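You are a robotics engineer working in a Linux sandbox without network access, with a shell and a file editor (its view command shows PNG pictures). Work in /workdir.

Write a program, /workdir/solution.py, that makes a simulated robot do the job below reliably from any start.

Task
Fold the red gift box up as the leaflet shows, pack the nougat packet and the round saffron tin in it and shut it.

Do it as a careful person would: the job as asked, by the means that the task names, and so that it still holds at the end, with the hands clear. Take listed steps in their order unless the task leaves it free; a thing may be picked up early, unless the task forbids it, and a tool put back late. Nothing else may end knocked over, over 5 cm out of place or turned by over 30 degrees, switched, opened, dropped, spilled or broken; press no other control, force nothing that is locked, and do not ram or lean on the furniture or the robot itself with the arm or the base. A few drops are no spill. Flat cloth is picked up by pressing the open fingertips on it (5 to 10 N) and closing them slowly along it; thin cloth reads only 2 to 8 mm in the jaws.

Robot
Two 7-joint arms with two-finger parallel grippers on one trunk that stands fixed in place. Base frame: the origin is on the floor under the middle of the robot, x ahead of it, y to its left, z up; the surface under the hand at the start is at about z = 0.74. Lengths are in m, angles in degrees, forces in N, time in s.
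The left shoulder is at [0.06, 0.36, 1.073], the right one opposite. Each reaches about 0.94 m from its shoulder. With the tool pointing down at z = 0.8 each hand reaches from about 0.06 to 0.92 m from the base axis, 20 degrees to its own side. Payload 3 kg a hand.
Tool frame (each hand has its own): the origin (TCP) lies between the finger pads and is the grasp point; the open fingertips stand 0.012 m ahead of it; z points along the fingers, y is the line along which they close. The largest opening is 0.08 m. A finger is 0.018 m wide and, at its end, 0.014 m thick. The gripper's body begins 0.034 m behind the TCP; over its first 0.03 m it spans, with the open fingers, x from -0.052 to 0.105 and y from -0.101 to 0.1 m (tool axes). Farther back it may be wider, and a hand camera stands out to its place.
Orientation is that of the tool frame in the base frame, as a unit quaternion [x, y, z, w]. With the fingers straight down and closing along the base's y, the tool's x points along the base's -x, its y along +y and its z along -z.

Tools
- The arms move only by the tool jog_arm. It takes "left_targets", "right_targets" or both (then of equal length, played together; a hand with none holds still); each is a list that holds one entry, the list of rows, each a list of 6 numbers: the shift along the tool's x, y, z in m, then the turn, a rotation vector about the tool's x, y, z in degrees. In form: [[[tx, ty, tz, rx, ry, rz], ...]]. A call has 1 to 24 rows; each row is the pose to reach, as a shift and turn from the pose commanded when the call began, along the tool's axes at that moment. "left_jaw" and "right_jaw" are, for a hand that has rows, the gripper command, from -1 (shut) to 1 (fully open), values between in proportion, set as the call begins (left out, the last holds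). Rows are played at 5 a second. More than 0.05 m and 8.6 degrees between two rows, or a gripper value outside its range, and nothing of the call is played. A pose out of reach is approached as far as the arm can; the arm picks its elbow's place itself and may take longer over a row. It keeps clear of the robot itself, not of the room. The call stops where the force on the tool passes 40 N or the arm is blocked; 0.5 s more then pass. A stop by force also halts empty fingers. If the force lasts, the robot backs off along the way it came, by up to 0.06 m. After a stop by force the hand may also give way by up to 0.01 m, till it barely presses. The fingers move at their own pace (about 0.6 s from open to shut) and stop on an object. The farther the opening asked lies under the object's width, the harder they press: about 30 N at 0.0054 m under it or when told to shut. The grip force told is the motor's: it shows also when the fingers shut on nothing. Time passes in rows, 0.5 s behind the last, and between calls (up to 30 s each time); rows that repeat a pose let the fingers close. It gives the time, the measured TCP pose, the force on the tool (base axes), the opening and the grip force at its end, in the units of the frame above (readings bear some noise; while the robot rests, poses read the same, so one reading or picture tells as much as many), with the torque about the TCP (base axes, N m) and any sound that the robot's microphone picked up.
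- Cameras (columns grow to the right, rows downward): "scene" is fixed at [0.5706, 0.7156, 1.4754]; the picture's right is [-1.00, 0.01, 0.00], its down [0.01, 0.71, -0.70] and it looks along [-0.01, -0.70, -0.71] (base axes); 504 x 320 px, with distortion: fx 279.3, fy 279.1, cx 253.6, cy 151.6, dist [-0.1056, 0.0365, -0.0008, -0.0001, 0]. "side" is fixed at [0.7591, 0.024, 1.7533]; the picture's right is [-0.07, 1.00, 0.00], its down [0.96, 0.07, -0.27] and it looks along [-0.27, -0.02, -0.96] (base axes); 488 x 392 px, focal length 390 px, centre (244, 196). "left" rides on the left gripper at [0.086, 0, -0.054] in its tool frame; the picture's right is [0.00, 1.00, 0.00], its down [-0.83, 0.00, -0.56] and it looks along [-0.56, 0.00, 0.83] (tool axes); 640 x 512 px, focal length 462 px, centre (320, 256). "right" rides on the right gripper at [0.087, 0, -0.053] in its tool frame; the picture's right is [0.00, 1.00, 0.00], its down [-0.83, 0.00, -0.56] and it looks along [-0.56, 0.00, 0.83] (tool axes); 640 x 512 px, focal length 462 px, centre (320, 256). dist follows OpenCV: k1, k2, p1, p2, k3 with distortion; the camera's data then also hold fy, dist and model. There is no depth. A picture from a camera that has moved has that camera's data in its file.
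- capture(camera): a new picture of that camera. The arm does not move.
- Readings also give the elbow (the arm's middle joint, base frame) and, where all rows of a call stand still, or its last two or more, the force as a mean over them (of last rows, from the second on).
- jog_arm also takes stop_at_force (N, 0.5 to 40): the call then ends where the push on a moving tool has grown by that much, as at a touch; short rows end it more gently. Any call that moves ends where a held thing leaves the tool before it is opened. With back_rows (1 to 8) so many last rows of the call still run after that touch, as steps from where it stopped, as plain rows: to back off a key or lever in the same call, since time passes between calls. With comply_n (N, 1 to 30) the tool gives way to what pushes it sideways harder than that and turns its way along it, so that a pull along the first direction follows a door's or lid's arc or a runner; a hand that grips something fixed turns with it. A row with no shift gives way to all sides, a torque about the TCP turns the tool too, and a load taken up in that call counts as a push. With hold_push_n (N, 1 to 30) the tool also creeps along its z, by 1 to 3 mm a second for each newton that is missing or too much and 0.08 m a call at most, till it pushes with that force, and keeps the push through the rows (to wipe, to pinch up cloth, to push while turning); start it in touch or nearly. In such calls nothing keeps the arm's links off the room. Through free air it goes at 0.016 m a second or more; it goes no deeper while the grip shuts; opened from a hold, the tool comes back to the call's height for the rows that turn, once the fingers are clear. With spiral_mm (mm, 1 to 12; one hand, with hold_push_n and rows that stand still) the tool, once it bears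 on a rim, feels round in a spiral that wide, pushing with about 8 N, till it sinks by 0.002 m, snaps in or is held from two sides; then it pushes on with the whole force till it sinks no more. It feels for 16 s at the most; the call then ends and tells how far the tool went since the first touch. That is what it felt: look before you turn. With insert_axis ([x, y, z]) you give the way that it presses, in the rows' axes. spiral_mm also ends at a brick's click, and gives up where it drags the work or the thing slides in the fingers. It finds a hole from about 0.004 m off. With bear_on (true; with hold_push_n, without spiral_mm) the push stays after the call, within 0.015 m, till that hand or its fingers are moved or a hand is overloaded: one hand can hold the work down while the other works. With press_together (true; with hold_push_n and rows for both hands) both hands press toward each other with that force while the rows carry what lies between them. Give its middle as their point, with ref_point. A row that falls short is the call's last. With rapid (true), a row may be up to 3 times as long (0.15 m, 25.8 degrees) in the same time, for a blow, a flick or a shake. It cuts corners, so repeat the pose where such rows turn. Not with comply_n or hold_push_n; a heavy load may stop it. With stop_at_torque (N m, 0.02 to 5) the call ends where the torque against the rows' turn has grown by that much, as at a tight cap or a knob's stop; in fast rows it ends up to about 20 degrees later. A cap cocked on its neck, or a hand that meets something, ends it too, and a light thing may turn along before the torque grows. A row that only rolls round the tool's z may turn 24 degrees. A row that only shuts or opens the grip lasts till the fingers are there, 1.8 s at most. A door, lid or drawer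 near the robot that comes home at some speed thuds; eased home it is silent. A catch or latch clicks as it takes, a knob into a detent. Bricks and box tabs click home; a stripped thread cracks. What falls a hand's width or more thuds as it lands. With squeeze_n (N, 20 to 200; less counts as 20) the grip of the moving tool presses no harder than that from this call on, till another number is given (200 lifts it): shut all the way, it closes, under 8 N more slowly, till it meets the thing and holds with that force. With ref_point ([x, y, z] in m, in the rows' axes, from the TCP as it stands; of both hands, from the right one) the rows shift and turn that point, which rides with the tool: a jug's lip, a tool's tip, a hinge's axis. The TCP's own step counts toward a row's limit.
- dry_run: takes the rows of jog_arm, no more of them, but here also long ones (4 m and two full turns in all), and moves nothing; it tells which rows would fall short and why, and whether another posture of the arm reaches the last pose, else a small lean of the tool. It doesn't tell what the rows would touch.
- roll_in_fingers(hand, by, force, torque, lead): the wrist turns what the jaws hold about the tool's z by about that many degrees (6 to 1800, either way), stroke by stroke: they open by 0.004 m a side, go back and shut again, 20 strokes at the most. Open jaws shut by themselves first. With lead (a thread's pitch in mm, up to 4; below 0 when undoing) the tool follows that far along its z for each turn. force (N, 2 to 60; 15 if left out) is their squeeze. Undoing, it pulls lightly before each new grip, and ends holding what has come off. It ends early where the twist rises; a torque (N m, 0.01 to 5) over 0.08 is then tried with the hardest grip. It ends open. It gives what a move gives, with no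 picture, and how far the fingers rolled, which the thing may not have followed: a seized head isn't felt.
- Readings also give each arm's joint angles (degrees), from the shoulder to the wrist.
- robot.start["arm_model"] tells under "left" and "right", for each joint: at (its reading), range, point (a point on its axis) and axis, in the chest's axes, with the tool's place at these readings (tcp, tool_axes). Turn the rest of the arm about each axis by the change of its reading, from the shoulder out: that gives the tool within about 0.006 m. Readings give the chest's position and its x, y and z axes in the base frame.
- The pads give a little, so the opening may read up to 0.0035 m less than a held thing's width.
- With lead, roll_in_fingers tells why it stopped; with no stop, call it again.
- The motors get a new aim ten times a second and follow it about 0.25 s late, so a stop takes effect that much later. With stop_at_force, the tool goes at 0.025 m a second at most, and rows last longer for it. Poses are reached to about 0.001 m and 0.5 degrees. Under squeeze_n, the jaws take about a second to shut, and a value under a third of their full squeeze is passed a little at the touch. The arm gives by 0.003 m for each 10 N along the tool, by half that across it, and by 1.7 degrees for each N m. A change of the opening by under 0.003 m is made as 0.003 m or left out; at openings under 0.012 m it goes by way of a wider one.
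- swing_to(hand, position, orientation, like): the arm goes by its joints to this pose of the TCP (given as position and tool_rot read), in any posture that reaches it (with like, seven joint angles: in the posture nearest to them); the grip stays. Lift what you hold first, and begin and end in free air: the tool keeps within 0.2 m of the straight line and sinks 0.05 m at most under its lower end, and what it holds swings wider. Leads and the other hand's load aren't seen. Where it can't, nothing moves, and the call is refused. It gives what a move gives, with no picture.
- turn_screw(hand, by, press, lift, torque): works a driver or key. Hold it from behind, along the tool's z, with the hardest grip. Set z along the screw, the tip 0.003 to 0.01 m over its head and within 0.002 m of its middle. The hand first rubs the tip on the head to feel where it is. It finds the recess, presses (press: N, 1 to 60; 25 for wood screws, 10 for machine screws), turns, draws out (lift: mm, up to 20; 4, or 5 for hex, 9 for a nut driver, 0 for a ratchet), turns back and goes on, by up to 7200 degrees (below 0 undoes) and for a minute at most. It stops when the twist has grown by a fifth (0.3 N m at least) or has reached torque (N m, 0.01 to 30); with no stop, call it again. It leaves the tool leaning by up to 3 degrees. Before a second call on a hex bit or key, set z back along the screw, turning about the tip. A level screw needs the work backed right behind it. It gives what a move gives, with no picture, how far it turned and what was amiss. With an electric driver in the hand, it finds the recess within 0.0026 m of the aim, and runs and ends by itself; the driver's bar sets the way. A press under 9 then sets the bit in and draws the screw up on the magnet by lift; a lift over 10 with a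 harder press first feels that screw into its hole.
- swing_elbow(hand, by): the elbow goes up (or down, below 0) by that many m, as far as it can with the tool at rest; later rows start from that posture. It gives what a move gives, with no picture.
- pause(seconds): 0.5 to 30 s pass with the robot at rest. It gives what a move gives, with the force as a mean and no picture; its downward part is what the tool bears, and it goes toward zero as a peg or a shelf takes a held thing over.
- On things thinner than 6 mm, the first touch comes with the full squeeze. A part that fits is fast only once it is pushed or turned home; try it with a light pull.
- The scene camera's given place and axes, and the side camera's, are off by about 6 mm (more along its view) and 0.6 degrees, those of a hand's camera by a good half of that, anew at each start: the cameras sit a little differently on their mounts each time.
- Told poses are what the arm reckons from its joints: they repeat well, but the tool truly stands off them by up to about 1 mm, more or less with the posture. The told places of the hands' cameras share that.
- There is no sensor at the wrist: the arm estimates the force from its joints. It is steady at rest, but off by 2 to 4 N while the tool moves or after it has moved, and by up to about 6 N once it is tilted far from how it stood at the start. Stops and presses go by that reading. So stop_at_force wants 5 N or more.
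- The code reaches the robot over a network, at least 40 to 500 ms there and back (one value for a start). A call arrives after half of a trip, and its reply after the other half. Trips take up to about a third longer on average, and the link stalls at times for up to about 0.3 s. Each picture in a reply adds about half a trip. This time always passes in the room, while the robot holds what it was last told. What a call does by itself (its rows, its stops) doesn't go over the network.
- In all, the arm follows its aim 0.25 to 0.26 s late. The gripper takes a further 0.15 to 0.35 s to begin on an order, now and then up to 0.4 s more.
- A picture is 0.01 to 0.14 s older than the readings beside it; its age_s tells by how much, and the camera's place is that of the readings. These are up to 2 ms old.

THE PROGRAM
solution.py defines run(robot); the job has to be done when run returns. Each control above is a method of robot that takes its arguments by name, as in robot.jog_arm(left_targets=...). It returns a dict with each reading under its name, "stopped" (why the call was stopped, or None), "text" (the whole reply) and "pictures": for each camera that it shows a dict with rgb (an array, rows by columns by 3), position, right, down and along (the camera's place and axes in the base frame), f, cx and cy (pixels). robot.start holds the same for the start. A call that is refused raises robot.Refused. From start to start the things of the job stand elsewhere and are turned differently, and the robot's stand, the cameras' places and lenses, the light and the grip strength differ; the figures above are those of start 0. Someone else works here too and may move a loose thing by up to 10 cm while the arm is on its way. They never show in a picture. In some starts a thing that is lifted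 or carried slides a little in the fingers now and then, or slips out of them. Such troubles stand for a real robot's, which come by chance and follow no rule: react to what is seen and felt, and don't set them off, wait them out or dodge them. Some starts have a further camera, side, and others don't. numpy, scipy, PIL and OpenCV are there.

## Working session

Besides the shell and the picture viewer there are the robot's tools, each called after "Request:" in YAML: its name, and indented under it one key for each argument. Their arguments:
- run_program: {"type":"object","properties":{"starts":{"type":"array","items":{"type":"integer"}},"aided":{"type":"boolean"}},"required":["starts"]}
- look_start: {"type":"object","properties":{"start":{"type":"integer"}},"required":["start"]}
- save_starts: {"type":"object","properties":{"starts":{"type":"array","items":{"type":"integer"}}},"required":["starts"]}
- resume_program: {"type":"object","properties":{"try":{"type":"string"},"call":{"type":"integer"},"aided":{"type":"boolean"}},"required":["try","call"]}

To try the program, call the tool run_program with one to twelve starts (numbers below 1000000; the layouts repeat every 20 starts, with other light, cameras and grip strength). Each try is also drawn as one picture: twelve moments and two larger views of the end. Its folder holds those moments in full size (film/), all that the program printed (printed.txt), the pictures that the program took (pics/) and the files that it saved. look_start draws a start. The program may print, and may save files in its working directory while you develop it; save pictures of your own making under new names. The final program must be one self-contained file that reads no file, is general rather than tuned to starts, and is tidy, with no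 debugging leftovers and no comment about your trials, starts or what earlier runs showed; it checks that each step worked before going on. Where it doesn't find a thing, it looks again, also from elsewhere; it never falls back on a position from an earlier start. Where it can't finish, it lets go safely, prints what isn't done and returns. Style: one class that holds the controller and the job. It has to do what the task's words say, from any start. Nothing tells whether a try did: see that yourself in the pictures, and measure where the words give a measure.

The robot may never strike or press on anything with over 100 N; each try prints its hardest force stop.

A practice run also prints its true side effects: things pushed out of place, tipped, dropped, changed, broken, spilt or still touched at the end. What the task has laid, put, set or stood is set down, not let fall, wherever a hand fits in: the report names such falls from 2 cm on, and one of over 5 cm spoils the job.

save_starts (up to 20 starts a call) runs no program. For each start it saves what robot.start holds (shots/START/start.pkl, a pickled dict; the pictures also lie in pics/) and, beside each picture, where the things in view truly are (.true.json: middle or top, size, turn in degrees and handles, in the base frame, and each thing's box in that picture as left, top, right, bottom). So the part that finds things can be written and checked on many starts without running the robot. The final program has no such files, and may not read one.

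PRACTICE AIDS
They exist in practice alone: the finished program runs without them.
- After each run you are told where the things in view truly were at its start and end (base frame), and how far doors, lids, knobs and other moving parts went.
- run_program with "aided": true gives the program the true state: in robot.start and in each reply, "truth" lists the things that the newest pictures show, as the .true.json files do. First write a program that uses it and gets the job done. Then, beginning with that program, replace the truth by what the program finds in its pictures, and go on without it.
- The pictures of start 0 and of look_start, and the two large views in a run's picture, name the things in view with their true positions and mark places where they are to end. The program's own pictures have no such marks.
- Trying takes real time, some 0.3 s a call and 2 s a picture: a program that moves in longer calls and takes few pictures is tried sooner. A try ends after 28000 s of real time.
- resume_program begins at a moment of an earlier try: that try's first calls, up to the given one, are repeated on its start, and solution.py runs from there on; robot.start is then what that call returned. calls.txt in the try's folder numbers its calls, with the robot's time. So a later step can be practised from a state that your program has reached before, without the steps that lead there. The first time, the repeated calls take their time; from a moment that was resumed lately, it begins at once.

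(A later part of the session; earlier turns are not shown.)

Request:
run_program:
  starts: [3,5,8,9,14,17,10,16]
  aided: true

```text
start 3: the program ran to its end; ended at 934 s after 487 calls; force stops 2, the hardest at 40 N; side effects: none; picture: runs/100_start3/film.png
truly, at the start (base frame, m): red gift box middle [0.462, 0.219, 0.741], turned -78.0 degrees; nougat packet middle [0.469, -0.075, 0.76], turned -51.0 degrees; red gift box inside top [0.466, 0.22, 0.742], turned -78.0 degrees; round saffron tin middle [0.398, -0.141, 0.759], turned -39.0 degrees; gift board middle [0.436, -0.106, 0.746], turned -47.0 degrees; red gift box left back ear middle [0.523, 0.342, 0.741], turned to -0.0 degrees (shut 90.0, open 0.0); red gift box back wall middle [0.547, 0.237, 0.741], turned to -0.1 degrees (shut 90.0, open 0.0); red gift box left outer wall middle [0.438, 0.333, 0.741], turned to 0.0 degrees (shut 90.0, open 0.0); red gift box left lid wing middle [0.611, 0.354, 0.741], turned to -0.0 degrees (shut 90.0, open 0.0); red gift box left wall top middle [0.431, 0.366, 0.741], turned to -0.0 degrees (shut 90.0, open 0.0); red gift box lid middle [0.631, 0.255, 0.741], turned to 0.1 degrees (shut 90.0, open 0.0); red gift box left inner wall middle [0.424, 0.398, 0.741], turned to -0.0 degrees (shut 90.0, open 0.0); red gift box left front ear middle [0.356, 0.307, 0.741], turned to 0.0 degrees (shut 90.0, open 0.0); red gift box right inner wall middle [0.5, 0.04, 0.741], turned to -0.1 degrees (shut 90.0, open 0.0); red gift box front wall middle [0.377, 0.201, 0.741], turned to 0.0 degrees (shut 90.0, open 0.0); red gift box right back ear middle [0.568, 0.131, 0.741], turned to -0.0 degrees (shut 90.0, open 0.0)
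truly, at the end (base frame, m): red gift box middle [0.483, 0.212, 0.741], turned -93.0 degrees; nougat packet middle [0.492, 0.241, 0.752], turned -2.0 degrees; red gift box inside top [0.487, 0.212, 0.742], turned -93.0 degrees; round saffron tin middle [0.48, 0.185, 0.751], turned -50.0 degrees; red gift box left wall top middle [0.488, 0.296, 0.803], turned to 94.1 degrees (shut 90.0, open 0.0); red gift box right wall top middle [0.479, 0.128, 0.803], turned to 90.1 degrees (shut 90.0, open 0.0); red gift box left lid wing middle [0.487, 0.288, 0.778], turned to 94.3 degrees (shut 90.0, open 0.0); red gift box left front ear middle [0.456, 0.297, 0.771], turned to 89.5 degrees (shut 90.0, open 0.0); red gift box left outer wall middle [0.488, 0.298, 0.772], turned to 89.6 degrees (shut 90.0, open 0.0); red gift box left inner wall middle [0.488, 0.293, 0.772], turned to 85.2 degrees (shut 90.0, open 0.0); red gift box lid middle [0.484, 0.212, 0.801], turned to 91.5 degrees (shut 90.0, open 0.0); red gift box right front ear middle [0.447, 0.13, 0.771], turned to 89.5 degrees (shut 90.0, open 0.0); red gift box left back ear middle [0.519, 0.294, 0.77], turned to 89.5 degrees (shut 90.0, open 0.0); red gift box right lid wing middle [0.479, 0.135, 0.778], turned to 92.2 degrees (shut 90.0, open 0.0); red gift box right outer wall middle [0.479, 0.126, 0.772], turned to 89.6 degrees (shut 90.0, open 0.0); red gift box right inner wall middle [0.479, 0.131, 0.773], turned to 89.3 degrees (shut 90.0, open 0.0)
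truly, parts that move: red gift box left back ear turns from 90 (shut) to 0 (open) degrees: -0 at the start, -25.3 to 157.8 on the way, 89.5 at the end; red gift box back wall turns from 90 (shut) to 0 (open) degrees: -0.1 at the start, -0.1 to 151 on the way, 90.7 at the end; red gift box left outer wall turns from 90 (shut) to 0 (open) degrees: 0 at the start, -0.9 to 90.5 on the way, 89.6 at the end; red gift box left lid wing turns from 90 (shut) to 0 (open) degrees: -0 at the start, -0 to 167.3 on the way, 94.3 at the end; red gift box left wall top turns from 90 (shut) to 0 (open) degrees: -0 at the start, -0.4 to 95.2 on the way, 94.1 at the end; red gift box lid turns from 90 (shut) to 0 (open) degrees: 0.1 at the start, -28.8 to 91.5 on the way, 91.5 at the end; red gift box left inner wall turns from 90 (shut) to 0 (open) degrees: -0 at the start, -0 to 139.8 on the way, 85.2 at the end; red gift box left front ear turns from 90 (shut) to 0 (open) degrees: 0 at the start, -14.8 to 170.9 on the way, 89.5 at the end
STOP 165 ['set_elbow:279', 'turn_for_ears:800'] stopped (right hand): the force on the tool passed its limit at 40 N (the readings are fro
STOP 343 ['click_tabs:896', 'fold_side_wall:929', 'insist:307'] stopped in row 5 (right hand): the force on the tool passed its limit at 40 N (the reading
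== 487 t934 end [+1 -1 +0] F=89 B=91 lid=92 tuck=88 LFe=90 RFe=90 LBe=90 RBe=90 Lo=90 Lt=94 Li=85 Ro=90 Rt=90 Ri=89 Lw=94 Rw=92 nou[-29   6  12] rou[28 -2 11]

start 5: the program ran to its end; ended at 728 s after 433 calls; force stops 3, the hardest at 40 N; side effects: none; picture: runs/100_start5/film.png
truly, at the start (base frame, m): red gift box middle [0.458, 0.129, 0.741], turned -120.0 degrees; nougat packet middle [0.509, -0.336, 0.759], turned 123.0 degrees; red gift box inside top [0.461, 0.127, 0.742], turned -120.0 degrees; round saffron tin middle [0.586, -0.277, 0.758], turned 135.0 degrees; red gift box left inner wall middle [0.549, 0.288, 0.741], turned to 0.0 degrees (shut 90.0, open 0.0); red gift box left wall top middle [0.533, 0.259, 0.741], turned to 0.0 degrees (shut 90.0, open 0.0); red gift box left back ear middle [0.586, 0.18, 0.741], turned to 0.0 degrees (shut 90.0, open 0.0); red gift box left outer wall middle [0.516, 0.23, 0.741], turned to -0.0 degrees (shut 90.0, open 0.0); gift board middle [0.544, -0.309, 0.744], turned 127.0 degrees; red gift box left lid wing middle [0.659, 0.129, 0.741], turned to 0.0 degrees (shut 90.0, open 0.0); red gift box left front ear middle [0.438, 0.265, 0.741], turned to -0.0 degrees (shut 90.0, open 0.0); red gift box back wall middle [0.533, 0.085, 0.741], turned to -0.0 degrees (shut 90.0, open 0.0); gift box leaflet middle [0.881, 0.085, 0.873], turned -101.0 degrees; red gift box lid middle [0.608, 0.043, 0.741], turned to -0.0 degrees (shut 90.0, open 0.0); red gift box front wall middle [0.383, 0.172, 0.741], turned to 0.0 degrees (shut 90.0, open 0.0); red gift box tuck flap middle [0.68, 0.002, 0.741], turned to -0.0 degrees (shut 90.0, open 0.0)
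truly, at the end (base frame, m): red gift box middle [0.49, 0.211, 0.741], turned -90.0 degrees; nougat packet middle [0.495, 0.241, 0.752], turned -180.0 degrees; red gift box inside top [0.494, 0.211, 0.742], turned -90.0 degrees; round saffron tin middle [0.487, 0.184, 0.751], turned 135.0 degrees; red gift box tuck flap middle [0.545, 0.21, 0.941], turned to 3.1 degrees (shut 90.0, open 0.0); red gift box lid middle [0.546, 0.21, 0.858], turned to 0.8 degrees (shut 90.0, open 0.0); red gift box right lid wing middle [0.546, 0.11, 0.859], turned to 0.0 degrees (shut 90.0, open 0.0); red gift box left lid wing middle [0.546, 0.311, 0.859], turned to 1.1 degrees (shut 90.0, open 0.0); red gift box right wall top middle [0.49, 0.127, 0.803], turned to 94.4 degrees (shut 90.0, open 0.0); red gift box left wall top middle [0.49, 0.294, 0.803], turned to 90.2 degrees (shut 90.0, open 0.0); red gift box front wall middle [0.434, 0.211, 0.772], turned to 90.0 degrees (shut 90.0, open 0.0); red gift box right front ear middle [0.459, 0.127, 0.77], turned to 89.5 degrees (shut 90.0, open 0.0); red gift box right inner wall middle [0.49, 0.13, 0.772], turned to 84.9 degrees (shut 90.0, open 0.0); red gift box right outer wall middle [0.49, 0.125, 0.772], turned to 89.6 degrees (shut 90.0, open 0.0); red gift box left front ear middle [0.459, 0.294, 0.77], turned to 89.5 degrees (shut 90.0, open 0.0); red gift box right back ear middle [0.521, 0.127, 0.771], turned to 89.5 degrees (shut 90.0, open 0.0)
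truly, parts that move: red gift box left inner wall turns from 90 (shut) to 0 (open) degrees: 0 at the start, 0 to 140.8 on the way, 89.1 at the end; red gift box left wall top turns from 90 (shut) to 0 (open) degrees: 0 at the start, -0.3 to 90.8 on the way, 90.2 at the end; red gift box left back ear turns from 90 (shut) to 0 (open) degrees: 0 at the start, -22.6 to 156 on the way, 89.5 at the end; red gift box left outer wall turns from 90 (shut) to 0 (open) degrees: -0 at the start, -0.5 to 90.4 on the way, 89.6 at the end; red gift box left lid wing turns from 90 (shut) to 0 (open) degrees: 0 at the start, 0 to 1.1 on the way, 1.1 at the end; red gift box left front ear turns from 90 (shut) to 0 (open) degrees: -0 at the start, -11.5 to 163.4 on the way, 89.5 at the end; red gift box back wall turns from 90 (shut) to 0 (open) degrees: -0 at the start, -0 to 150 on the way, 89.5 at the end; red gift box lid turns from 90 (shut) to 0 (open) degrees: -0 at the start, -0 to 7.5 on the way, 0.8 at the end
STOP 123 ['lift_edge:719', 'fold_front_wall:740', 'begin_box:1206'] stopped in row 3 (left hand): the force on the tool passed its limit at 40 N (the readings
STOP 314 ['click_tabs:896', 'fold_side_wall:929', 'insist:307'] stopped in row 3 (left hand): the force on the tool passed its limit at 40 N (the readings
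STOP 429 ['pinch_front:657', 'fold_wings:1105'] stopped in row 1 (right hand): the force on the tool passed its limit at 40 N (the reading
TROUBLE fold_wings stopped in row 1 (right hand): the force on the tool passed its limit at 40 N (the readings are from after the stop); the commanded pose is now the measured one
== 433 t728 end [+2 -1 +0] F=90 B=90 tuck=3 LFe=90 RFe=90 LBe=90 RBe=90 Lo=90 Lt=90 Li=89 Ro=90 Rt=94 Ri=85 nou[-28   4  12] rou[29 -4 11]

start 8: the program ran to its end; ended at 1056 s after 484 calls; force stops 0; side effects: none; picture: runs/100_start8/film.png
truly, at the start (base frame, m): red gift box middle [0.465, 0.233, 0.741], turned -112.0 degrees; nougat packet middle [0.464, -0.085, 0.759], turned 62.0 degrees; red gift box inside top [0.469, 0.231, 0.742], turned -112.0 degrees; round saffron tin middle [0.552, -0.125, 0.758], turned 74.0 degrees; gift board middle [0.505, -0.103, 0.744], turned 66.0 degrees; red gift box right lid wing middle [0.589, 0.074, 0.741], turned to 0.0 degrees (shut 90.0, open 0.0); red gift box left front ear middle [0.426, 0.365, 0.741], turned to -0.0 degrees (shut 90.0, open 0.0); red gift box left outer wall middle [0.509, 0.341, 0.741], turned to -0.0 degrees (shut 90.0, open 0.0); red gift box left wall top middle [0.521, 0.372, 0.741], turned to 0.0 degrees (shut 90.0, open 0.0); red gift box right back ear middle [0.504, 0.1, 0.741], turned to 0.0 degrees (shut 90.0, open 0.0); red gift box front wall middle [0.385, 0.265, 0.741], turned to 0.0 degrees (shut 90.0, open 0.0); red gift box left inner wall middle [0.533, 0.402, 0.741], turned to 0.0 degrees (shut 90.0, open 0.0); red gift box left back ear middle [0.585, 0.301, 0.741], turned to 0.0 degrees (shut 90.0, open 0.0); red gift box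 tuck flap middle [0.702, 0.137, 0.741], turned to -0.0 degrees (shut 90.0, open 0.0); red gift box back wall middle [0.546, 0.2, 0.741], turned to -0.0 degrees (shut 90.0, open 0.0); red gift box lid middle [0.625, 0.168, 0.741], turned to -0.0 degrees (shut 90.0, open 0.0)
truly, at the end (base frame, m): red gift box middle [0.484, 0.215, 0.741], turned -95.0 degrees; nougat packet middle [0.49, 0.244, 0.752], turned -3.0 degrees; red gift box inside top [0.488, 0.214, 0.742], turned -95.0 degrees; round saffron tin middle [0.479, 0.188, 0.751], turned 68.0 degrees; red gift box left wall top middle [0.49, 0.298, 0.803], turned to 96.3 degrees (shut 90.0, open 0.0); red gift box right wall top middle [0.477, 0.131, 0.803], turned to 89.0 degrees (shut 90.0, open 0.0); red gift box left lid wing middle [0.49, 0.291, 0.778], turned to 91.6 degrees (shut 90.0, open 0.0); red gift box left front ear middle [0.459, 0.301, 0.771], turned to 89.5 degrees (shut 90.0, open 0.0); red gift box left outer wall middle [0.491, 0.3, 0.772], turned to 89.6 degrees (shut 90.0, open 0.0); red gift box left inner wall middle [0.49, 0.295, 0.772], turned to 83.0 degrees (shut 90.0, open 0.0); red gift box lid middle [0.484, 0.215, 0.801], turned to 91.4 degrees (shut 90.0, open 0.0); red gift box right front ear middle [0.446, 0.134, 0.771], turned to 89.5 degrees (shut 90.0, open 0.0); red gift box right lid wing middle [0.478, 0.139, 0.778], turned to 94.8 degrees (shut 90.0, open 0.0); red gift box left back ear middle [0.521, 0.296, 0.77], turned to 89.5 degrees (shut 90.0, open 0.0); red gift box right outer wall middle [0.477, 0.129, 0.772], turned to 89.6 degrees (shut 90.0, open 0.0); red gift box right inner wall middle [0.477, 0.134, 0.773], turned to 90.3 degrees (shut 90.0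, open 0.0)
truly, parts that move: red gift box right lid wing turns from 90 (shut) to 0 (open) degrees: 0 at the start, 0 to 160.4 on the way, 94.8 at the end; red gift box left front ear turns from 90 (shut) to 0 (open) degrees: -0 at the start, -20.5 to 166.2 on the way, 89.5 at the end; red gift box left outer wall turns from 90 (shut) to 0 (open) degrees: -0 at the start, -0.6 to 90.5 on the way, 89.6 at the end; red gift box left wall top turns from 90 (shut) to 0 (open) degrees: 0 at the start, -0.4 to 96.9 on the way, 96.3 at the end; red gift box right back ear turns from 90 (shut) to 0 (open) degrees: 0 at the start, -24.1 to 157.4 on the way, 89.5 at the end; red gift box front wall turns from 90 (shut) to 0 (open) degrees: 0 at the start, 0 to 146.6 on the way, 89.4 at the end; red gift box left inner wall turns from 90 (shut) to 0 (open) degrees: 0 at the start, 0 to 140.8 on the way, 83 at the end; red gift box left back ear turns from 90 (shut) to 0 (open) degrees: 0 at the start, -24.1 to 155.7 on the way, 89.5 at the end
== 484 t1056 end [+1 -1 +0] F=89 B=91 lid=91 tuck=88 LFe=90 RFe=90 LBe=90 RBe=90 Lo=90 Lt=96 Li=83 Ro=90 Rt=89 Ri=90 Lw=92 Rw=95 nou[-28   2  12] rou[28 -4 11]

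start 9: the program ran to its end; ended at 954 s after 463 calls; force stops 1, the hardest at 40 N; side effects: none; picture: runs/100_start9/film.png
truly, at the start (base frame, m): red gift box middle [0.414, 0.266, 0.741], turned -109.0 degrees; nougat packet middle [0.478, -0.16, 0.759], turned -114.0 degrees; red gift box inside top [0.418, 0.265, 0.742], turned -109.0 degrees; round saffron tin middle [0.386, -0.127, 0.758], turned -102.0 degrees; red gift box left outer wall middle [0.453, 0.377, 0.741], turned to -0.0 degrees (shut 90.0, open 0.0); red gift box left wall top middle [0.464, 0.408, 0.741], turned to 0.0 degrees (shut 90.0, open 0.0); red gift box left back ear middle [0.531, 0.34, 0.741], turned to 0.0 degrees (shut 90.0, open 0.0); red gift box left inner wall middle [0.474, 0.439, 0.741], turned to 0.0 degrees (shut 90.0, open 0.0); red gift box left front ear middle [0.369, 0.396, 0.741], turned to -0.0 degrees (shut 90.0, open 0.0); red gift box back wall middle [0.497, 0.237, 0.741], turned to -0.0 degrees (shut 90.0, open 0.0); red gift box left lid wing middle [0.612, 0.304, 0.741], turned to 0.0 degrees (shut 90.0, open 0.0); red gift box front wall middle [0.333, 0.294, 0.741], turned to 0.0 degrees (shut 90.0, open 0.0); red gift box lid middle [0.578, 0.209, 0.741], turned to -0.0 degrees (shut 90.0, open 0.0); gift board middle [0.435, -0.145, 0.744], turned -110.0 degrees; red gift box right back ear middle [0.46, 0.136, 0.741], turned to 0.0 degrees (shut 90.0, open 0.0); red gift box right outer wall middle [0.376, 0.155, 0.741], turned to -0.0 degrees (shut 90.0, open 0.0)
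truly, at the end (base frame, m): red gift box middle [0.476, 0.212, 0.741], turned -90.0 degrees; nougat packet middle [0.48, 0.242, 0.752], turned 180.0 degrees; red gift box inside top [0.48, 0.212, 0.742], turned -90.0 degrees; round saffron tin middle [0.476, 0.184, 0.751], turned -102.0 degrees; red gift box left wall top middle [0.476, 0.295, 0.803], turned to 87.2 degrees (shut 90.0, open 0.0); red gift box right wall top middle [0.476, 0.128, 0.803], turned to 89.6 degrees (shut 90.0, open 0.0); red gift box left lid wing middle [0.475, 0.288, 0.779], turned to 91.5 degrees (shut 90.0, open 0.0); red gift box left outer wall middle [0.476, 0.298, 0.772], turned to 89.6 degrees (shut 90.0, open 0.0); red gift box left inner wall middle [0.476, 0.292, 0.773], turned to 92.1 degrees (shut 90.0, open 0.0); red gift box left front ear middle [0.444, 0.295, 0.771], turned to 89.6 degrees (shut 90.0, open 0.0); red gift box lid middle [0.476, 0.212, 0.802], turned to 90.2 degrees (shut 90.0, open 0.0); red gift box right front ear middle [0.444, 0.128, 0.771], turned to 89.5 degrees (shut 90.0, open 0.0); red gift box left back ear middle [0.507, 0.295, 0.77], turned to 89.5 degrees (shut 90.0, open 0.0); red gift box right lid wing middle [0.475, 0.136, 0.779], turned to 94.5 degrees (shut 90.0, open 0.0); red gift box right outer wall middle [0.476, 0.126, 0.772], turned to 89.6 degrees (shut 90.0, open 0.0); red gift box right inner wall middle [0.476, 0.131, 0.773], turned to 89.7 degrees (shut 90.0, open 0.0)
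truly, parts that move: red gift box left outer wall turns from 90 (shut) to 0 (open) degrees: -0 at the start, -0.5 to 90.4 on the way, 89.6 at the end; red gift box left wall top turns from 90 (shut) to 0 (open) degrees: 0 at the start, -0.4 to 88.5 on the way, 87.2 at the end; red gift box left back ear turns from 90 (shut) to 0 (open) degrees: 0 at the start, -21.7 to 156.4 on the way, 89.5 at the end; red gift box left inner wall turns from 90 (shut) to 0 (open) degrees: 0 at the start, 0 to 141.1 on the way, 92.1 at the end; red gift box left front ear turns from 90 (shut) to 0 (open) degrees: -0 at the start, -23.6 to 166.5 on the way, 89.6 at the end; red gift box back wall turns from 90 (shut) to 0 (open) degrees: -0 at the start, -0 to 149.7 on the way, 90.9 at the end; red gift box left lid wing turns from 90 (shut) to 0 (open) degrees: 0 at the start, 0 to 167.2 on the way, 91.5 at the end; red gift box front wall turns from 90 (shut) to 0 (open) degrees: 0 at the start, 0 to 147.7 on the way, 89.4 at the end
STOP 284 ['click_tabs:896', 'fold_side_wall:929', 'insist:307'] stopped in row 3 (left hand): the force on the tool passed its limit at 40 N (the readings
== 463 t954 end [+1 -0 +0] F=89 B=91 lid=90 tuck=89 LFe=90 RFe=90 LBe=90 RBe=90 Lo=90 Lt=87 Li=92 Ro=90 Rt=90 Ri=90 Lw=92 Rw=94 nou[-29   4  12] rou[29  0 11]

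start 14: the program ran to its end; ended at 835 s after 434 calls; force stops 0; side effects: none; picture: runs/100_start14/film.png
truly, at the start (base frame, m): red gift box middle [0.456, 0.185, 0.741], turned -59.0 degrees; nougat packet middle [0.544, -0.185, 0.759], turned -59.0 degrees; red gift box inside top [0.46, 0.187, 0.742], turned -59.0 degrees; round saffron tin middle [0.464, -0.241, 0.758], turned -47.0 degrees; gift board middle [0.507, -0.211, 0.744], turned -55.0 degrees; red gift box back wall middle [0.531, 0.23, 0.741], turned to -0.0 degrees (shut 90.0, open 0.0); red gift box lid middle [0.604, 0.274, 0.741], turned to 0.0 degrees (shut 90.0, open 0.0); red gift box left lid wing middle [0.554, 0.361, 0.741], turned to 0.0 degrees (shut 90.0, open 0.0); red gift box left back ear middle [0.474, 0.322, 0.741], turned to 0.0 degrees (shut 90.0, open 0.0); red gift box tuck flap middle [0.675, 0.316, 0.741], turned to -0.0 degrees (shut 90.0, open 0.0); red gift box right lid wing middle [0.657, 0.188, 0.741], turned to 0.0 degrees (shut 90.0, open 0.0); red gift box right back ear middle [0.585, 0.136, 0.741], turned to 0.0 degrees (shut 90.0, open 0.0); red gift box left outer wall middle [0.396, 0.285, 0.741], turned to -0.0 degrees (shut 90.0, open 0.0); red gift box left wall top middle [0.379, 0.314, 0.741], turned to 0.0 degrees (shut 90.0, open 0.0); red gift box right outer wall middle [0.516, 0.085, 0.741], turned to -0.0 degrees (shut 90.0, open 0.0); red gift box right inner wall middle [0.55, 0.028, 0.741], turned to 0.0 degrees (shut 90.0, open 0.0)
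truly, at the end (base frame, m): red gift box middle [0.477, 0.214, 0.741], turned -93.0 degrees; nougat packet middle [0.487, 0.245, 0.752], turned -2.0 degrees; red gift box inside top [0.481, 0.214, 0.742], turned -93.0 degrees; round saffron tin middle [0.478, 0.185, 0.751], turned -50.0 degrees; red gift box left wall top middle [0.482, 0.298, 0.803], turned to 95.9 degrees (shut 90.0, open 0.0); red gift box right wall top middle [0.473, 0.13, 0.803], turned to 90.8 degrees (shut 90.0, open 0.0); red gift box left lid wing middle [0.481, 0.29, 0.778], turned to 93.6 degrees (shut 90.0, open 0.0); red gift box left outer wall middle [0.482, 0.3, 0.772], turned to 89.6 degrees (shut 90.0, open 0.0); red gift box left front ear middle [0.45, 0.299, 0.771], turned to 89.5 degrees (shut 90.0, open 0.0); red gift box lid middle [0.478, 0.214, 0.801], turned to 91.4 degrees (shut 90.0, open 0.0); red gift box left inner wall middle [0.482, 0.295, 0.772], turned to 83.4 degrees (shut 90.0, open 0.0); red gift box right front ear middle [0.442, 0.132, 0.771], turned to 89.5 degrees (shut 90.0, open 0.0); red gift box left back ear middle [0.513, 0.296, 0.77], turned to 89.5 degrees (shut 90.0, open 0.0); red gift box right lid wing middle [0.473, 0.138, 0.778], turned to 93.2 degrees (shut 90.0, open 0.0); red gift box right outer wall middle [0.473, 0.128, 0.772], turned to 89.6 degrees (shut 90.0, open 0.0); red gift box right inner wall middle [0.473, 0.133, 0.772], turned to 88.5 degrees (shut 90.0, open 0.0)
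truly, parts that move: red gift box back wall turns from 90 (shut) to 0 (open) degrees: -0 at the start, -0 to 149.5 on the way, 90.8 at the end; red gift box lid turns from 90 (shut) to 0 (open) degrees: 0 at the start, -24.3 to 91.5 on the way, 91.4 at the end; red gift box left lid wing turns from 90 (shut) to 0 (open) degrees: 0 at the start, 0 to 159.7 on the way, 93.6 at the end; red gift box left back ear turns from 90 (shut) to 0 (open) degrees: 0 at the start, -21 to 154.5 on the way, 89.5 at the end; red gift box tuck flap turns from 90 (shut) to 0 (open) degrees: -0 at the start, -33.9 to 126.3 on the way, 88.2 at the end; red gift box right lid wing turns from 90 (shut) to 0 (open) degrees: 0 at the start, 0 to 165.9 on the way, 93.2 at the end; red gift box right back ear turns from 90 (shut) to 0 (open) degrees: 0 at the start, -21 to 156.4 on the way, 89.5 at the end; red gift box left outer wall turns from 90 (shut) to 0 (open) degrees: -0 at the start, -0.6 to 90.4 on the way, 89.6 at the end
== 434 t835 end [+1 -1 +0] F=89 B=91 lid=91 tuck=88 LFe=90 RFe=90 LBe=90 RBe=90 Lo=90 Lt=96 Li=83 Ro=90 Rt=91 Ri=88 Lw=94 Rw=93 nou[-30   8  12] rou[30  2 11]

start 17: the program ran to its end; ended at 953 s after 559 calls; force stops 1, the hardest at 40 N; side effects: none; picture: runs/100_start17/film.png
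truly, at the start (base frame, m): red gift box middle [0.436, 0.295, 0.741], turned -136.0 degrees; nougat packet middle [0.452, -0.044, 0.759], turned 30.0 degrees; red gift box inside top [0.439, 0.292, 0.742], turned -136.0 degrees; round saffron tin middle [0.506, -0.124, 0.758], turned 42.0 degrees; red gift box front wall middle [0.376, 0.358, 0.741], turned to 0.0 degrees (shut 90.0, open 0.0); red gift box right front ear middle [0.299, 0.282, 0.741], turned to -0.0 degrees (shut 90.0, open 0.0); red gift box right outer wall middle [0.352, 0.214, 0.741], turned to -0.0 degrees (shut 90.0, open 0.0); red gift box left front ear middle [0.455, 0.432, 0.741], turned to -0.0 degrees (shut 90.0, open 0.0); red gift box back wall middle [0.497, 0.232, 0.741], turned to -0.0 degrees (shut 90.0, open 0.0); red gift box left outer wall middle [0.521, 0.376, 0.741], turned to -0.0 degrees (shut 90.0, open 0.0); red gift box right wall top middle [0.328, 0.191, 0.741], turned to 0.0 degrees (shut 90.0, open 0.0); red gift box left wall top middle [0.545, 0.399, 0.741], turned to 0.0 degrees (shut 90.0, open 0.0); red gift box right back ear middle [0.418, 0.159, 0.741], turned to 0.0 degrees (shut 90.0, open 0.0); red gift box left back ear middle [0.574, 0.308, 0.741], turned to 0.0 degrees (shut 90.0, open 0.0); red gift box right inner wall middle [0.304, 0.168, 0.741], turned to 0.0 degrees (shut 90.0, open 0.0); red gift box left inner wall middle [0.569, 0.422, 0.741], turned to 0.0 degrees (shut 90.0, open 0.0)
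truly, at the end (base frame, m): red gift box middle [0.485, 0.216, 0.741], turned -92.0 degrees; nougat packet middle [0.492, 0.247, 0.752], turned -4.0 degrees; red gift box inside top [0.489, 0.216, 0.742], turned -92.0 degrees; round saffron tin middle [0.485, 0.184, 0.751], turned 40.0 degrees; red gift box left wall top middle [0.488, 0.3, 0.803], turned to 92.1 degrees (shut 90.0, open 0.0); red gift box right wall top middle [0.482, 0.132, 0.803], turned to 92.1 degrees (shut 90.0, open 0.0); red gift box left lid wing middle [0.488, 0.293, 0.778], turned to 90.8 degrees (shut 90.0, open 0.0); red gift box left front ear middle [0.457, 0.301, 0.771], turned to 89.5 degrees (shut 90.0, open 0.0); red gift box lid middle [0.485, 0.216, 0.801], turned to 91.2 degrees (shut 90.0, open 0.0); red gift box left outer wall middle [0.488, 0.302, 0.772], turned to 89.6 degrees (shut 90.0, open 0.0); red gift box left inner wall middle [0.488, 0.297, 0.772], turned to 87.3 degrees (shut 90.0, open 0.0); red gift box right front ear middle [0.45, 0.134, 0.771], turned to 89.5 degrees (shut 90.0, open 0.0); red gift box right lid wing middle [0.482, 0.138, 0.778], turned to 89.1 degrees (shut 90.0, open 0.0); red gift box left back ear middle [0.519, 0.298, 0.77], turned to 89.5 degrees (shut 90.0, open 0.0); red gift box right outer wall middle [0.482, 0.13, 0.772], turned to 89.6 degrees (shut 90.0, open 0.0); red gift box right inner wall middle [0.482, 0.135, 0.772], turned to 87.2 degrees (shut 90.0, open 0.0)
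truly, parts that move: red gift box front wall turns from 90 (shut) to 0 (open) degrees: 0 at the start, 0 to 146.8 on the way, 89.4 at the end; red gift box right front ear turns from 90 (shut) to 0 (open) degrees: -0 at the start, -21 to 160 on the way, 89.5 at the end; red gift box right outer wall turns from 90 (shut) to 0 (open) degrees: -0 at the start, -6.1 to 90.5 on the way, 89.6 at the end; red gift box left front ear turns from 90 (shut) to 0 (open) degrees: -0 at the start, -21 to 162.6 on the way, 89.5 at the end; red gift box back wall turns from 90 (shut) to 0 (open) degrees: -0 at the start, -0 to 151.2 on the way, 90.9 at the end; red gift box left outer wall turns from 90 (shut) to 0 (open) degrees: -0 at the start, -0.6 to 90.5 on the way, 89.6 at the end; red gift box right wall top turns from 90 (shut) to 0 (open) degrees: 0 at the start, -0.4 to 93.1 on the way, 92.1 at the end; red gift box left wall top turns from 90 (shut) to 0 (open) degrees: 0 at the start, -0.4 to 92.1 on the way, 92.1 at the end
STOP 158 ['lift_edge:719', 'fold_front_wall:740', 'begin_box:1206'] stopped in row 3 (left hand): the force on the tool passed its limit at 40 N (the readings
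== 559 t952 end [+2 -1 +0] F=89 B=91 lid=91 tuck=88 LFe=90 RFe=90 LBe=90 RBe=90 Lo=90 Lt=92 Li=87 Ro=90 Rt=92 Ri=87 Lw=91 Rw=89 nou[-29   4  12] rou[34  0 11]

start 10: the program ran to its end; ended at 885 s after 437 calls; force stops 0; side effects: none; picture: runs/100_start10/film.png
truly, at the start (base frame, m): red gift box middle [0.566, 0.224, 0.741], turned -49.0 degrees; nougat packet middle [0.608, -0.235, 0.759], turned -154.0 degrees; red gift box inside top [0.569, 0.227, 0.742], turned -49.0 degrees; round saffron tin middle [0.558, -0.151, 0.758], turned -142.0 degrees; gift board middle [0.585, -0.196, 0.744], turned -150.0 degrees; red gift box left outer wall middle [0.49, 0.313, 0.741], turned to -0.0 degrees (shut 90.0, open 0.0); red gift box left wall top middle [0.468, 0.338, 0.741], turned to 0.0 degrees (shut 90.0, open 0.0); red gift box left front ear middle [0.431, 0.25, 0.741], turned to -0.0 degrees (shut 90.0, open 0.0); red gift box left inner wall middle [0.446, 0.363, 0.741], turned to 0.0 degrees (shut 90.0, open 0.0); red gift box left back ear middle [0.56, 0.362, 0.741], turned to 0.0 degrees (shut 90.0, open 0.0); red gift box front wall middle [0.501, 0.167, 0.741], turned to 0.0 degrees (shut 90.0, open 0.0); red gift box back wall middle [0.632, 0.281, 0.741], turned to -0.0 degrees (shut 90.0, open 0.0); red gift box left lid wing middle [0.632, 0.414, 0.741], turned to 0.0 degrees (shut 90.0, open 0.0); red gift box lid middle [0.697, 0.337, 0.741], turned to 0.0 degrees (shut 90.0, open 0.0); red gift box right outer wall middle [0.643, 0.136, 0.741], turned to -0.0 degrees (shut 90.0, open 0.0); red gift box right front ear middle [0.573, 0.087, 0.741], turned to -0.0 degrees (shut 90.0, open 0.0)
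truly, at the end (base frame, m): red gift box middle [0.49, 0.213, 0.741], turned -92.0 degrees; nougat packet middle [0.497, 0.242, 0.752], turned 179.0 degrees; red gift box inside top [0.494, 0.213, 0.742], turned -92.0 degrees; round saffron tin middle [0.488, 0.184, 0.751], turned -144.0 degrees; red gift box left wall top middle [0.493, 0.296, 0.803], turned to 91.8 degrees (shut 90.0, open 0.0); red gift box right wall top middle [0.487, 0.129, 0.803], turned to 92.5 degrees (shut 90.0, open 0.0); red gift box left lid wing middle [0.493, 0.289, 0.778], turned to 92.9 degrees (shut 90.0, open 0.0); red gift box left front ear middle [0.462, 0.297, 0.771], turned to 89.5 degrees (shut 90.0, open 0.0); red gift box left outer wall middle [0.494, 0.299, 0.772], turned to 89.6 degrees (shut 90.0, open 0.0); red gift box left inner wall middle [0.493, 0.294, 0.772], turned to 87.5 degrees (shut 90.0, open 0.0); red gift box lid middle [0.491, 0.213, 0.801], turned to 91.5 degrees (shut 90.0, open 0.0); red gift box right front ear middle [0.456, 0.13, 0.771], turned to 89.5 degrees (shut 90.0, open 0.0); red gift box right lid wing middle [0.487, 0.138, 0.778], turned to 95.9 degrees (shut 90.0, open 0.0); red gift box left back ear middle [0.524, 0.295, 0.77], turned to 89.5 degrees (shut 90.0, open 0.0); red gift box right outer wall middle [0.487, 0.127, 0.772], turned to 89.6 degrees (shut 90.0, open 0.0); red gift box right inner wall middle [0.487, 0.132, 0.772], turned to 86.8 degrees (shut 90.0, open 0.0)
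truly, parts that move: red gift box left outer wall turns from 90 (shut) to 0 (open) degrees: -0 at the start, -0.7 to 90.4 on the way, 89.6 at the end; red gift box left wall top turns from 90 (shut) to 0 (open) degrees: 0 at the start, -0.4 to 92.9 on the way, 91.8 at the end; red gift box left front ear turns from 90 (shut) to 0 (open) degrees: -0 at the start, -19.9 to 166.4 on the way, 89.5 at the end; red gift box left inner wall turns from 90 (shut) to 0 (open) degrees: 0 at the start, 0 to 141.3 on the way, 87.5 at the end; red gift box left back ear turns from 90 (shut) to 0 (open) degrees: 0 at the start, -22.2 to 155.7 on the way, 89.5 at the end; red gift box front wall turns from 90 (shut) to 0 (open) degrees: 0 at the start, 0 to 146.4 on the way, 89.4 at the end; red gift box back wall turns from 90 (shut) to 0 (open) degrees: -0 at the start, -0.3 to 149.9 on the way, 90.7 at the end; red gift box left lid wing turns from 90 (shut) to 0 (open) degrees: 0 at the start, 0 to 172 on the way, 92.9 at the end
== 437 t885 end [+1 -2 +0] F=89 B=91 lid=92 tuck=88 LFe=90 RFe=90 LBe=90 RBe=90 Lo=90 Lt=92 Li=88 Ro=90 Rt=92 Ri=87 Lw=93 Rw=96 nou[-28   4  12] rou[30 -3 11]

start 16: the program ran to its end; ended at 901 s after 510 calls; force stops 0; side effects: none; picture: runs/100_start16/film.png
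truly, at the start (base frame, m): red gift box middle [0.565, 0.16, 0.741], turned -143.0 degrees; nougat packet middle [0.543, -0.199, 0.759], turned 14.0 degrees; red gift box inside top [0.567, 0.157, 0.742], turned -143.0 degrees; round saffron tin middle [0.572, -0.292, 0.758], turned 26.0 degrees; gift board middle [0.557, -0.242, 0.744], turned 18.0 degrees; red gift box front wall middle [0.513, 0.229, 0.741], turned to 0.0 degrees (shut 90.0, open 0.0); red gift box left front ear middle [0.6, 0.293, 0.741], turned to -0.0 degrees (shut 90.0, open 0.0); red gift box right front ear middle [0.427, 0.163, 0.741], turned to -0.0 degrees (shut 90.0, open 0.0); red gift box left outer wall middle [0.658, 0.23, 0.741], turned to -0.0 degrees (shut 90.0, open 0.0); red gift box right outer wall middle [0.471, 0.089, 0.741], turned to -0.0 degrees (shut 90.0, open 0.0); red gift box left wall top middle [0.685, 0.25, 0.741], turned to 0.0 degrees (shut 90.0, open 0.0); red gift box back wall middle [0.617, 0.09, 0.741], turned to -0.0 degrees (shut 90.0, open 0.0); red gift box right wall top middle [0.445, 0.069, 0.741], turned to 0.0 degrees (shut 90.0, open 0.0); red gift box right lid wing middle [0.589, -0.04, 0.741], turned to 0.0 degrees (shut 90.0, open 0.0); red gift box left inner wall middle [0.711, 0.27, 0.741], turned to 0.0 degrees (shut 90.0, open 0.0); red gift box left back ear middle [0.703, 0.157, 0.741], turned to 0.0 degrees (shut 90.0, open 0.0)
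truly, at the end (base frame, m): red gift box middle [0.485, 0.217, 0.741], turned -93.0 degrees; nougat packet middle [0.493, 0.245, 0.752], turned -2.0 degrees; red gift box inside top [0.489, 0.216, 0.742], turned -93.0 degrees; round saffron tin middle [0.484, 0.186, 0.751], turned 24.0 degrees; red gift box left wall top middle [0.489, 0.3, 0.803], turned to 90.9 degrees (shut 90.0, open 0.0); red gift box right wall top middle [0.481, 0.133, 0.803], turned to 90.6 degrees (shut 90.0, open 0.0); red gift box left lid wing middle [0.488, 0.293, 0.778], turned to 93.6 degrees (shut 90.0, open 0.0); red gift box left front ear middle [0.457, 0.302, 0.771], turned to 89.5 degrees (shut 90.0, open 0.0); red gift box lid middle [0.485, 0.217, 0.801], turned to 91.5 degrees (shut 90.0, open 0.0); red gift box left outer wall middle [0.489, 0.303, 0.772], turned to 89.6 degrees (shut 90.0, open 0.0); red gift box left inner wall middle [0.488, 0.297, 0.772], turned to 88.4 degrees (shut 90.0, open 0.0); red gift box right front ear middle [0.45, 0.134, 0.771], turned to 89.5 degrees (shut 90.0, open 0.0); red gift box left back ear middle [0.519, 0.299, 0.77], turned to 89.5 degrees (shut 90.0, open 0.0); red gift box right lid wing middle [0.481, 0.14, 0.778], turned to 91.8 degrees (shut 90.0, open 0.0); red gift box right outer wall middle [0.481, 0.131, 0.772], turned to 89.6 degrees (shut 90.0, open 0.0); red gift box right inner wall middle [0.481, 0.136, 0.772], turned to 88.7 degrees (shut 90.0, open 0.0)
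truly, parts that move: red gift box front wall turns from 90 (shut) to 0 (open) degrees: 0 at the start, 0 to 145.7 on the way, 89.4 at the end; red gift box left front ear turns from 90 (shut) to 0 (open) degrees: -0 at the start, -18 to 159.1 on the way, 89.5 at the end; red gift box right front ear turns from 90 (shut) to 0 (open) degrees: -0 at the start, -18 to 163.5 on the way, 89.5 at the end; red gift box left outer wall turns from 90 (shut) to 0 (open) degrees: -0 at the start, -0.5 to 90.4 on the way, 89.6 at the end; red gift box right outer wall turns from 90 (shut) to 0 (open) degrees: -0 at the start, -3.4 to 90.5 on the way, 89.6 at the end; red gift box left wall top turns from 90 (shut) to 0 (open) degrees: 0 at the start, -0.4 to 91 on the way, 90.9 at the end; red gift box back wall turns from 90 (shut) to 0 (open) degrees: -0 at the start, -0 to 151.5 on the way, 90.7 at the end; red gift box right wall top turns from 90 (shut) to 0 (open) degrees: 0 at the start, -0.4 to 91.6 on the way, 90.6 at the end
== 510 t901 end [+1 -1 -0] F=89 B=91 lid=92 tuck=88 LFe=90 RFe=90 LBe=90 RBe=90 Lo=90 Lt=91 Li=88 Ro=90 Rt=91 Ri=89 Lw=94 Rw=92 nou[-28   6  12] rou[32  0 11]
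```

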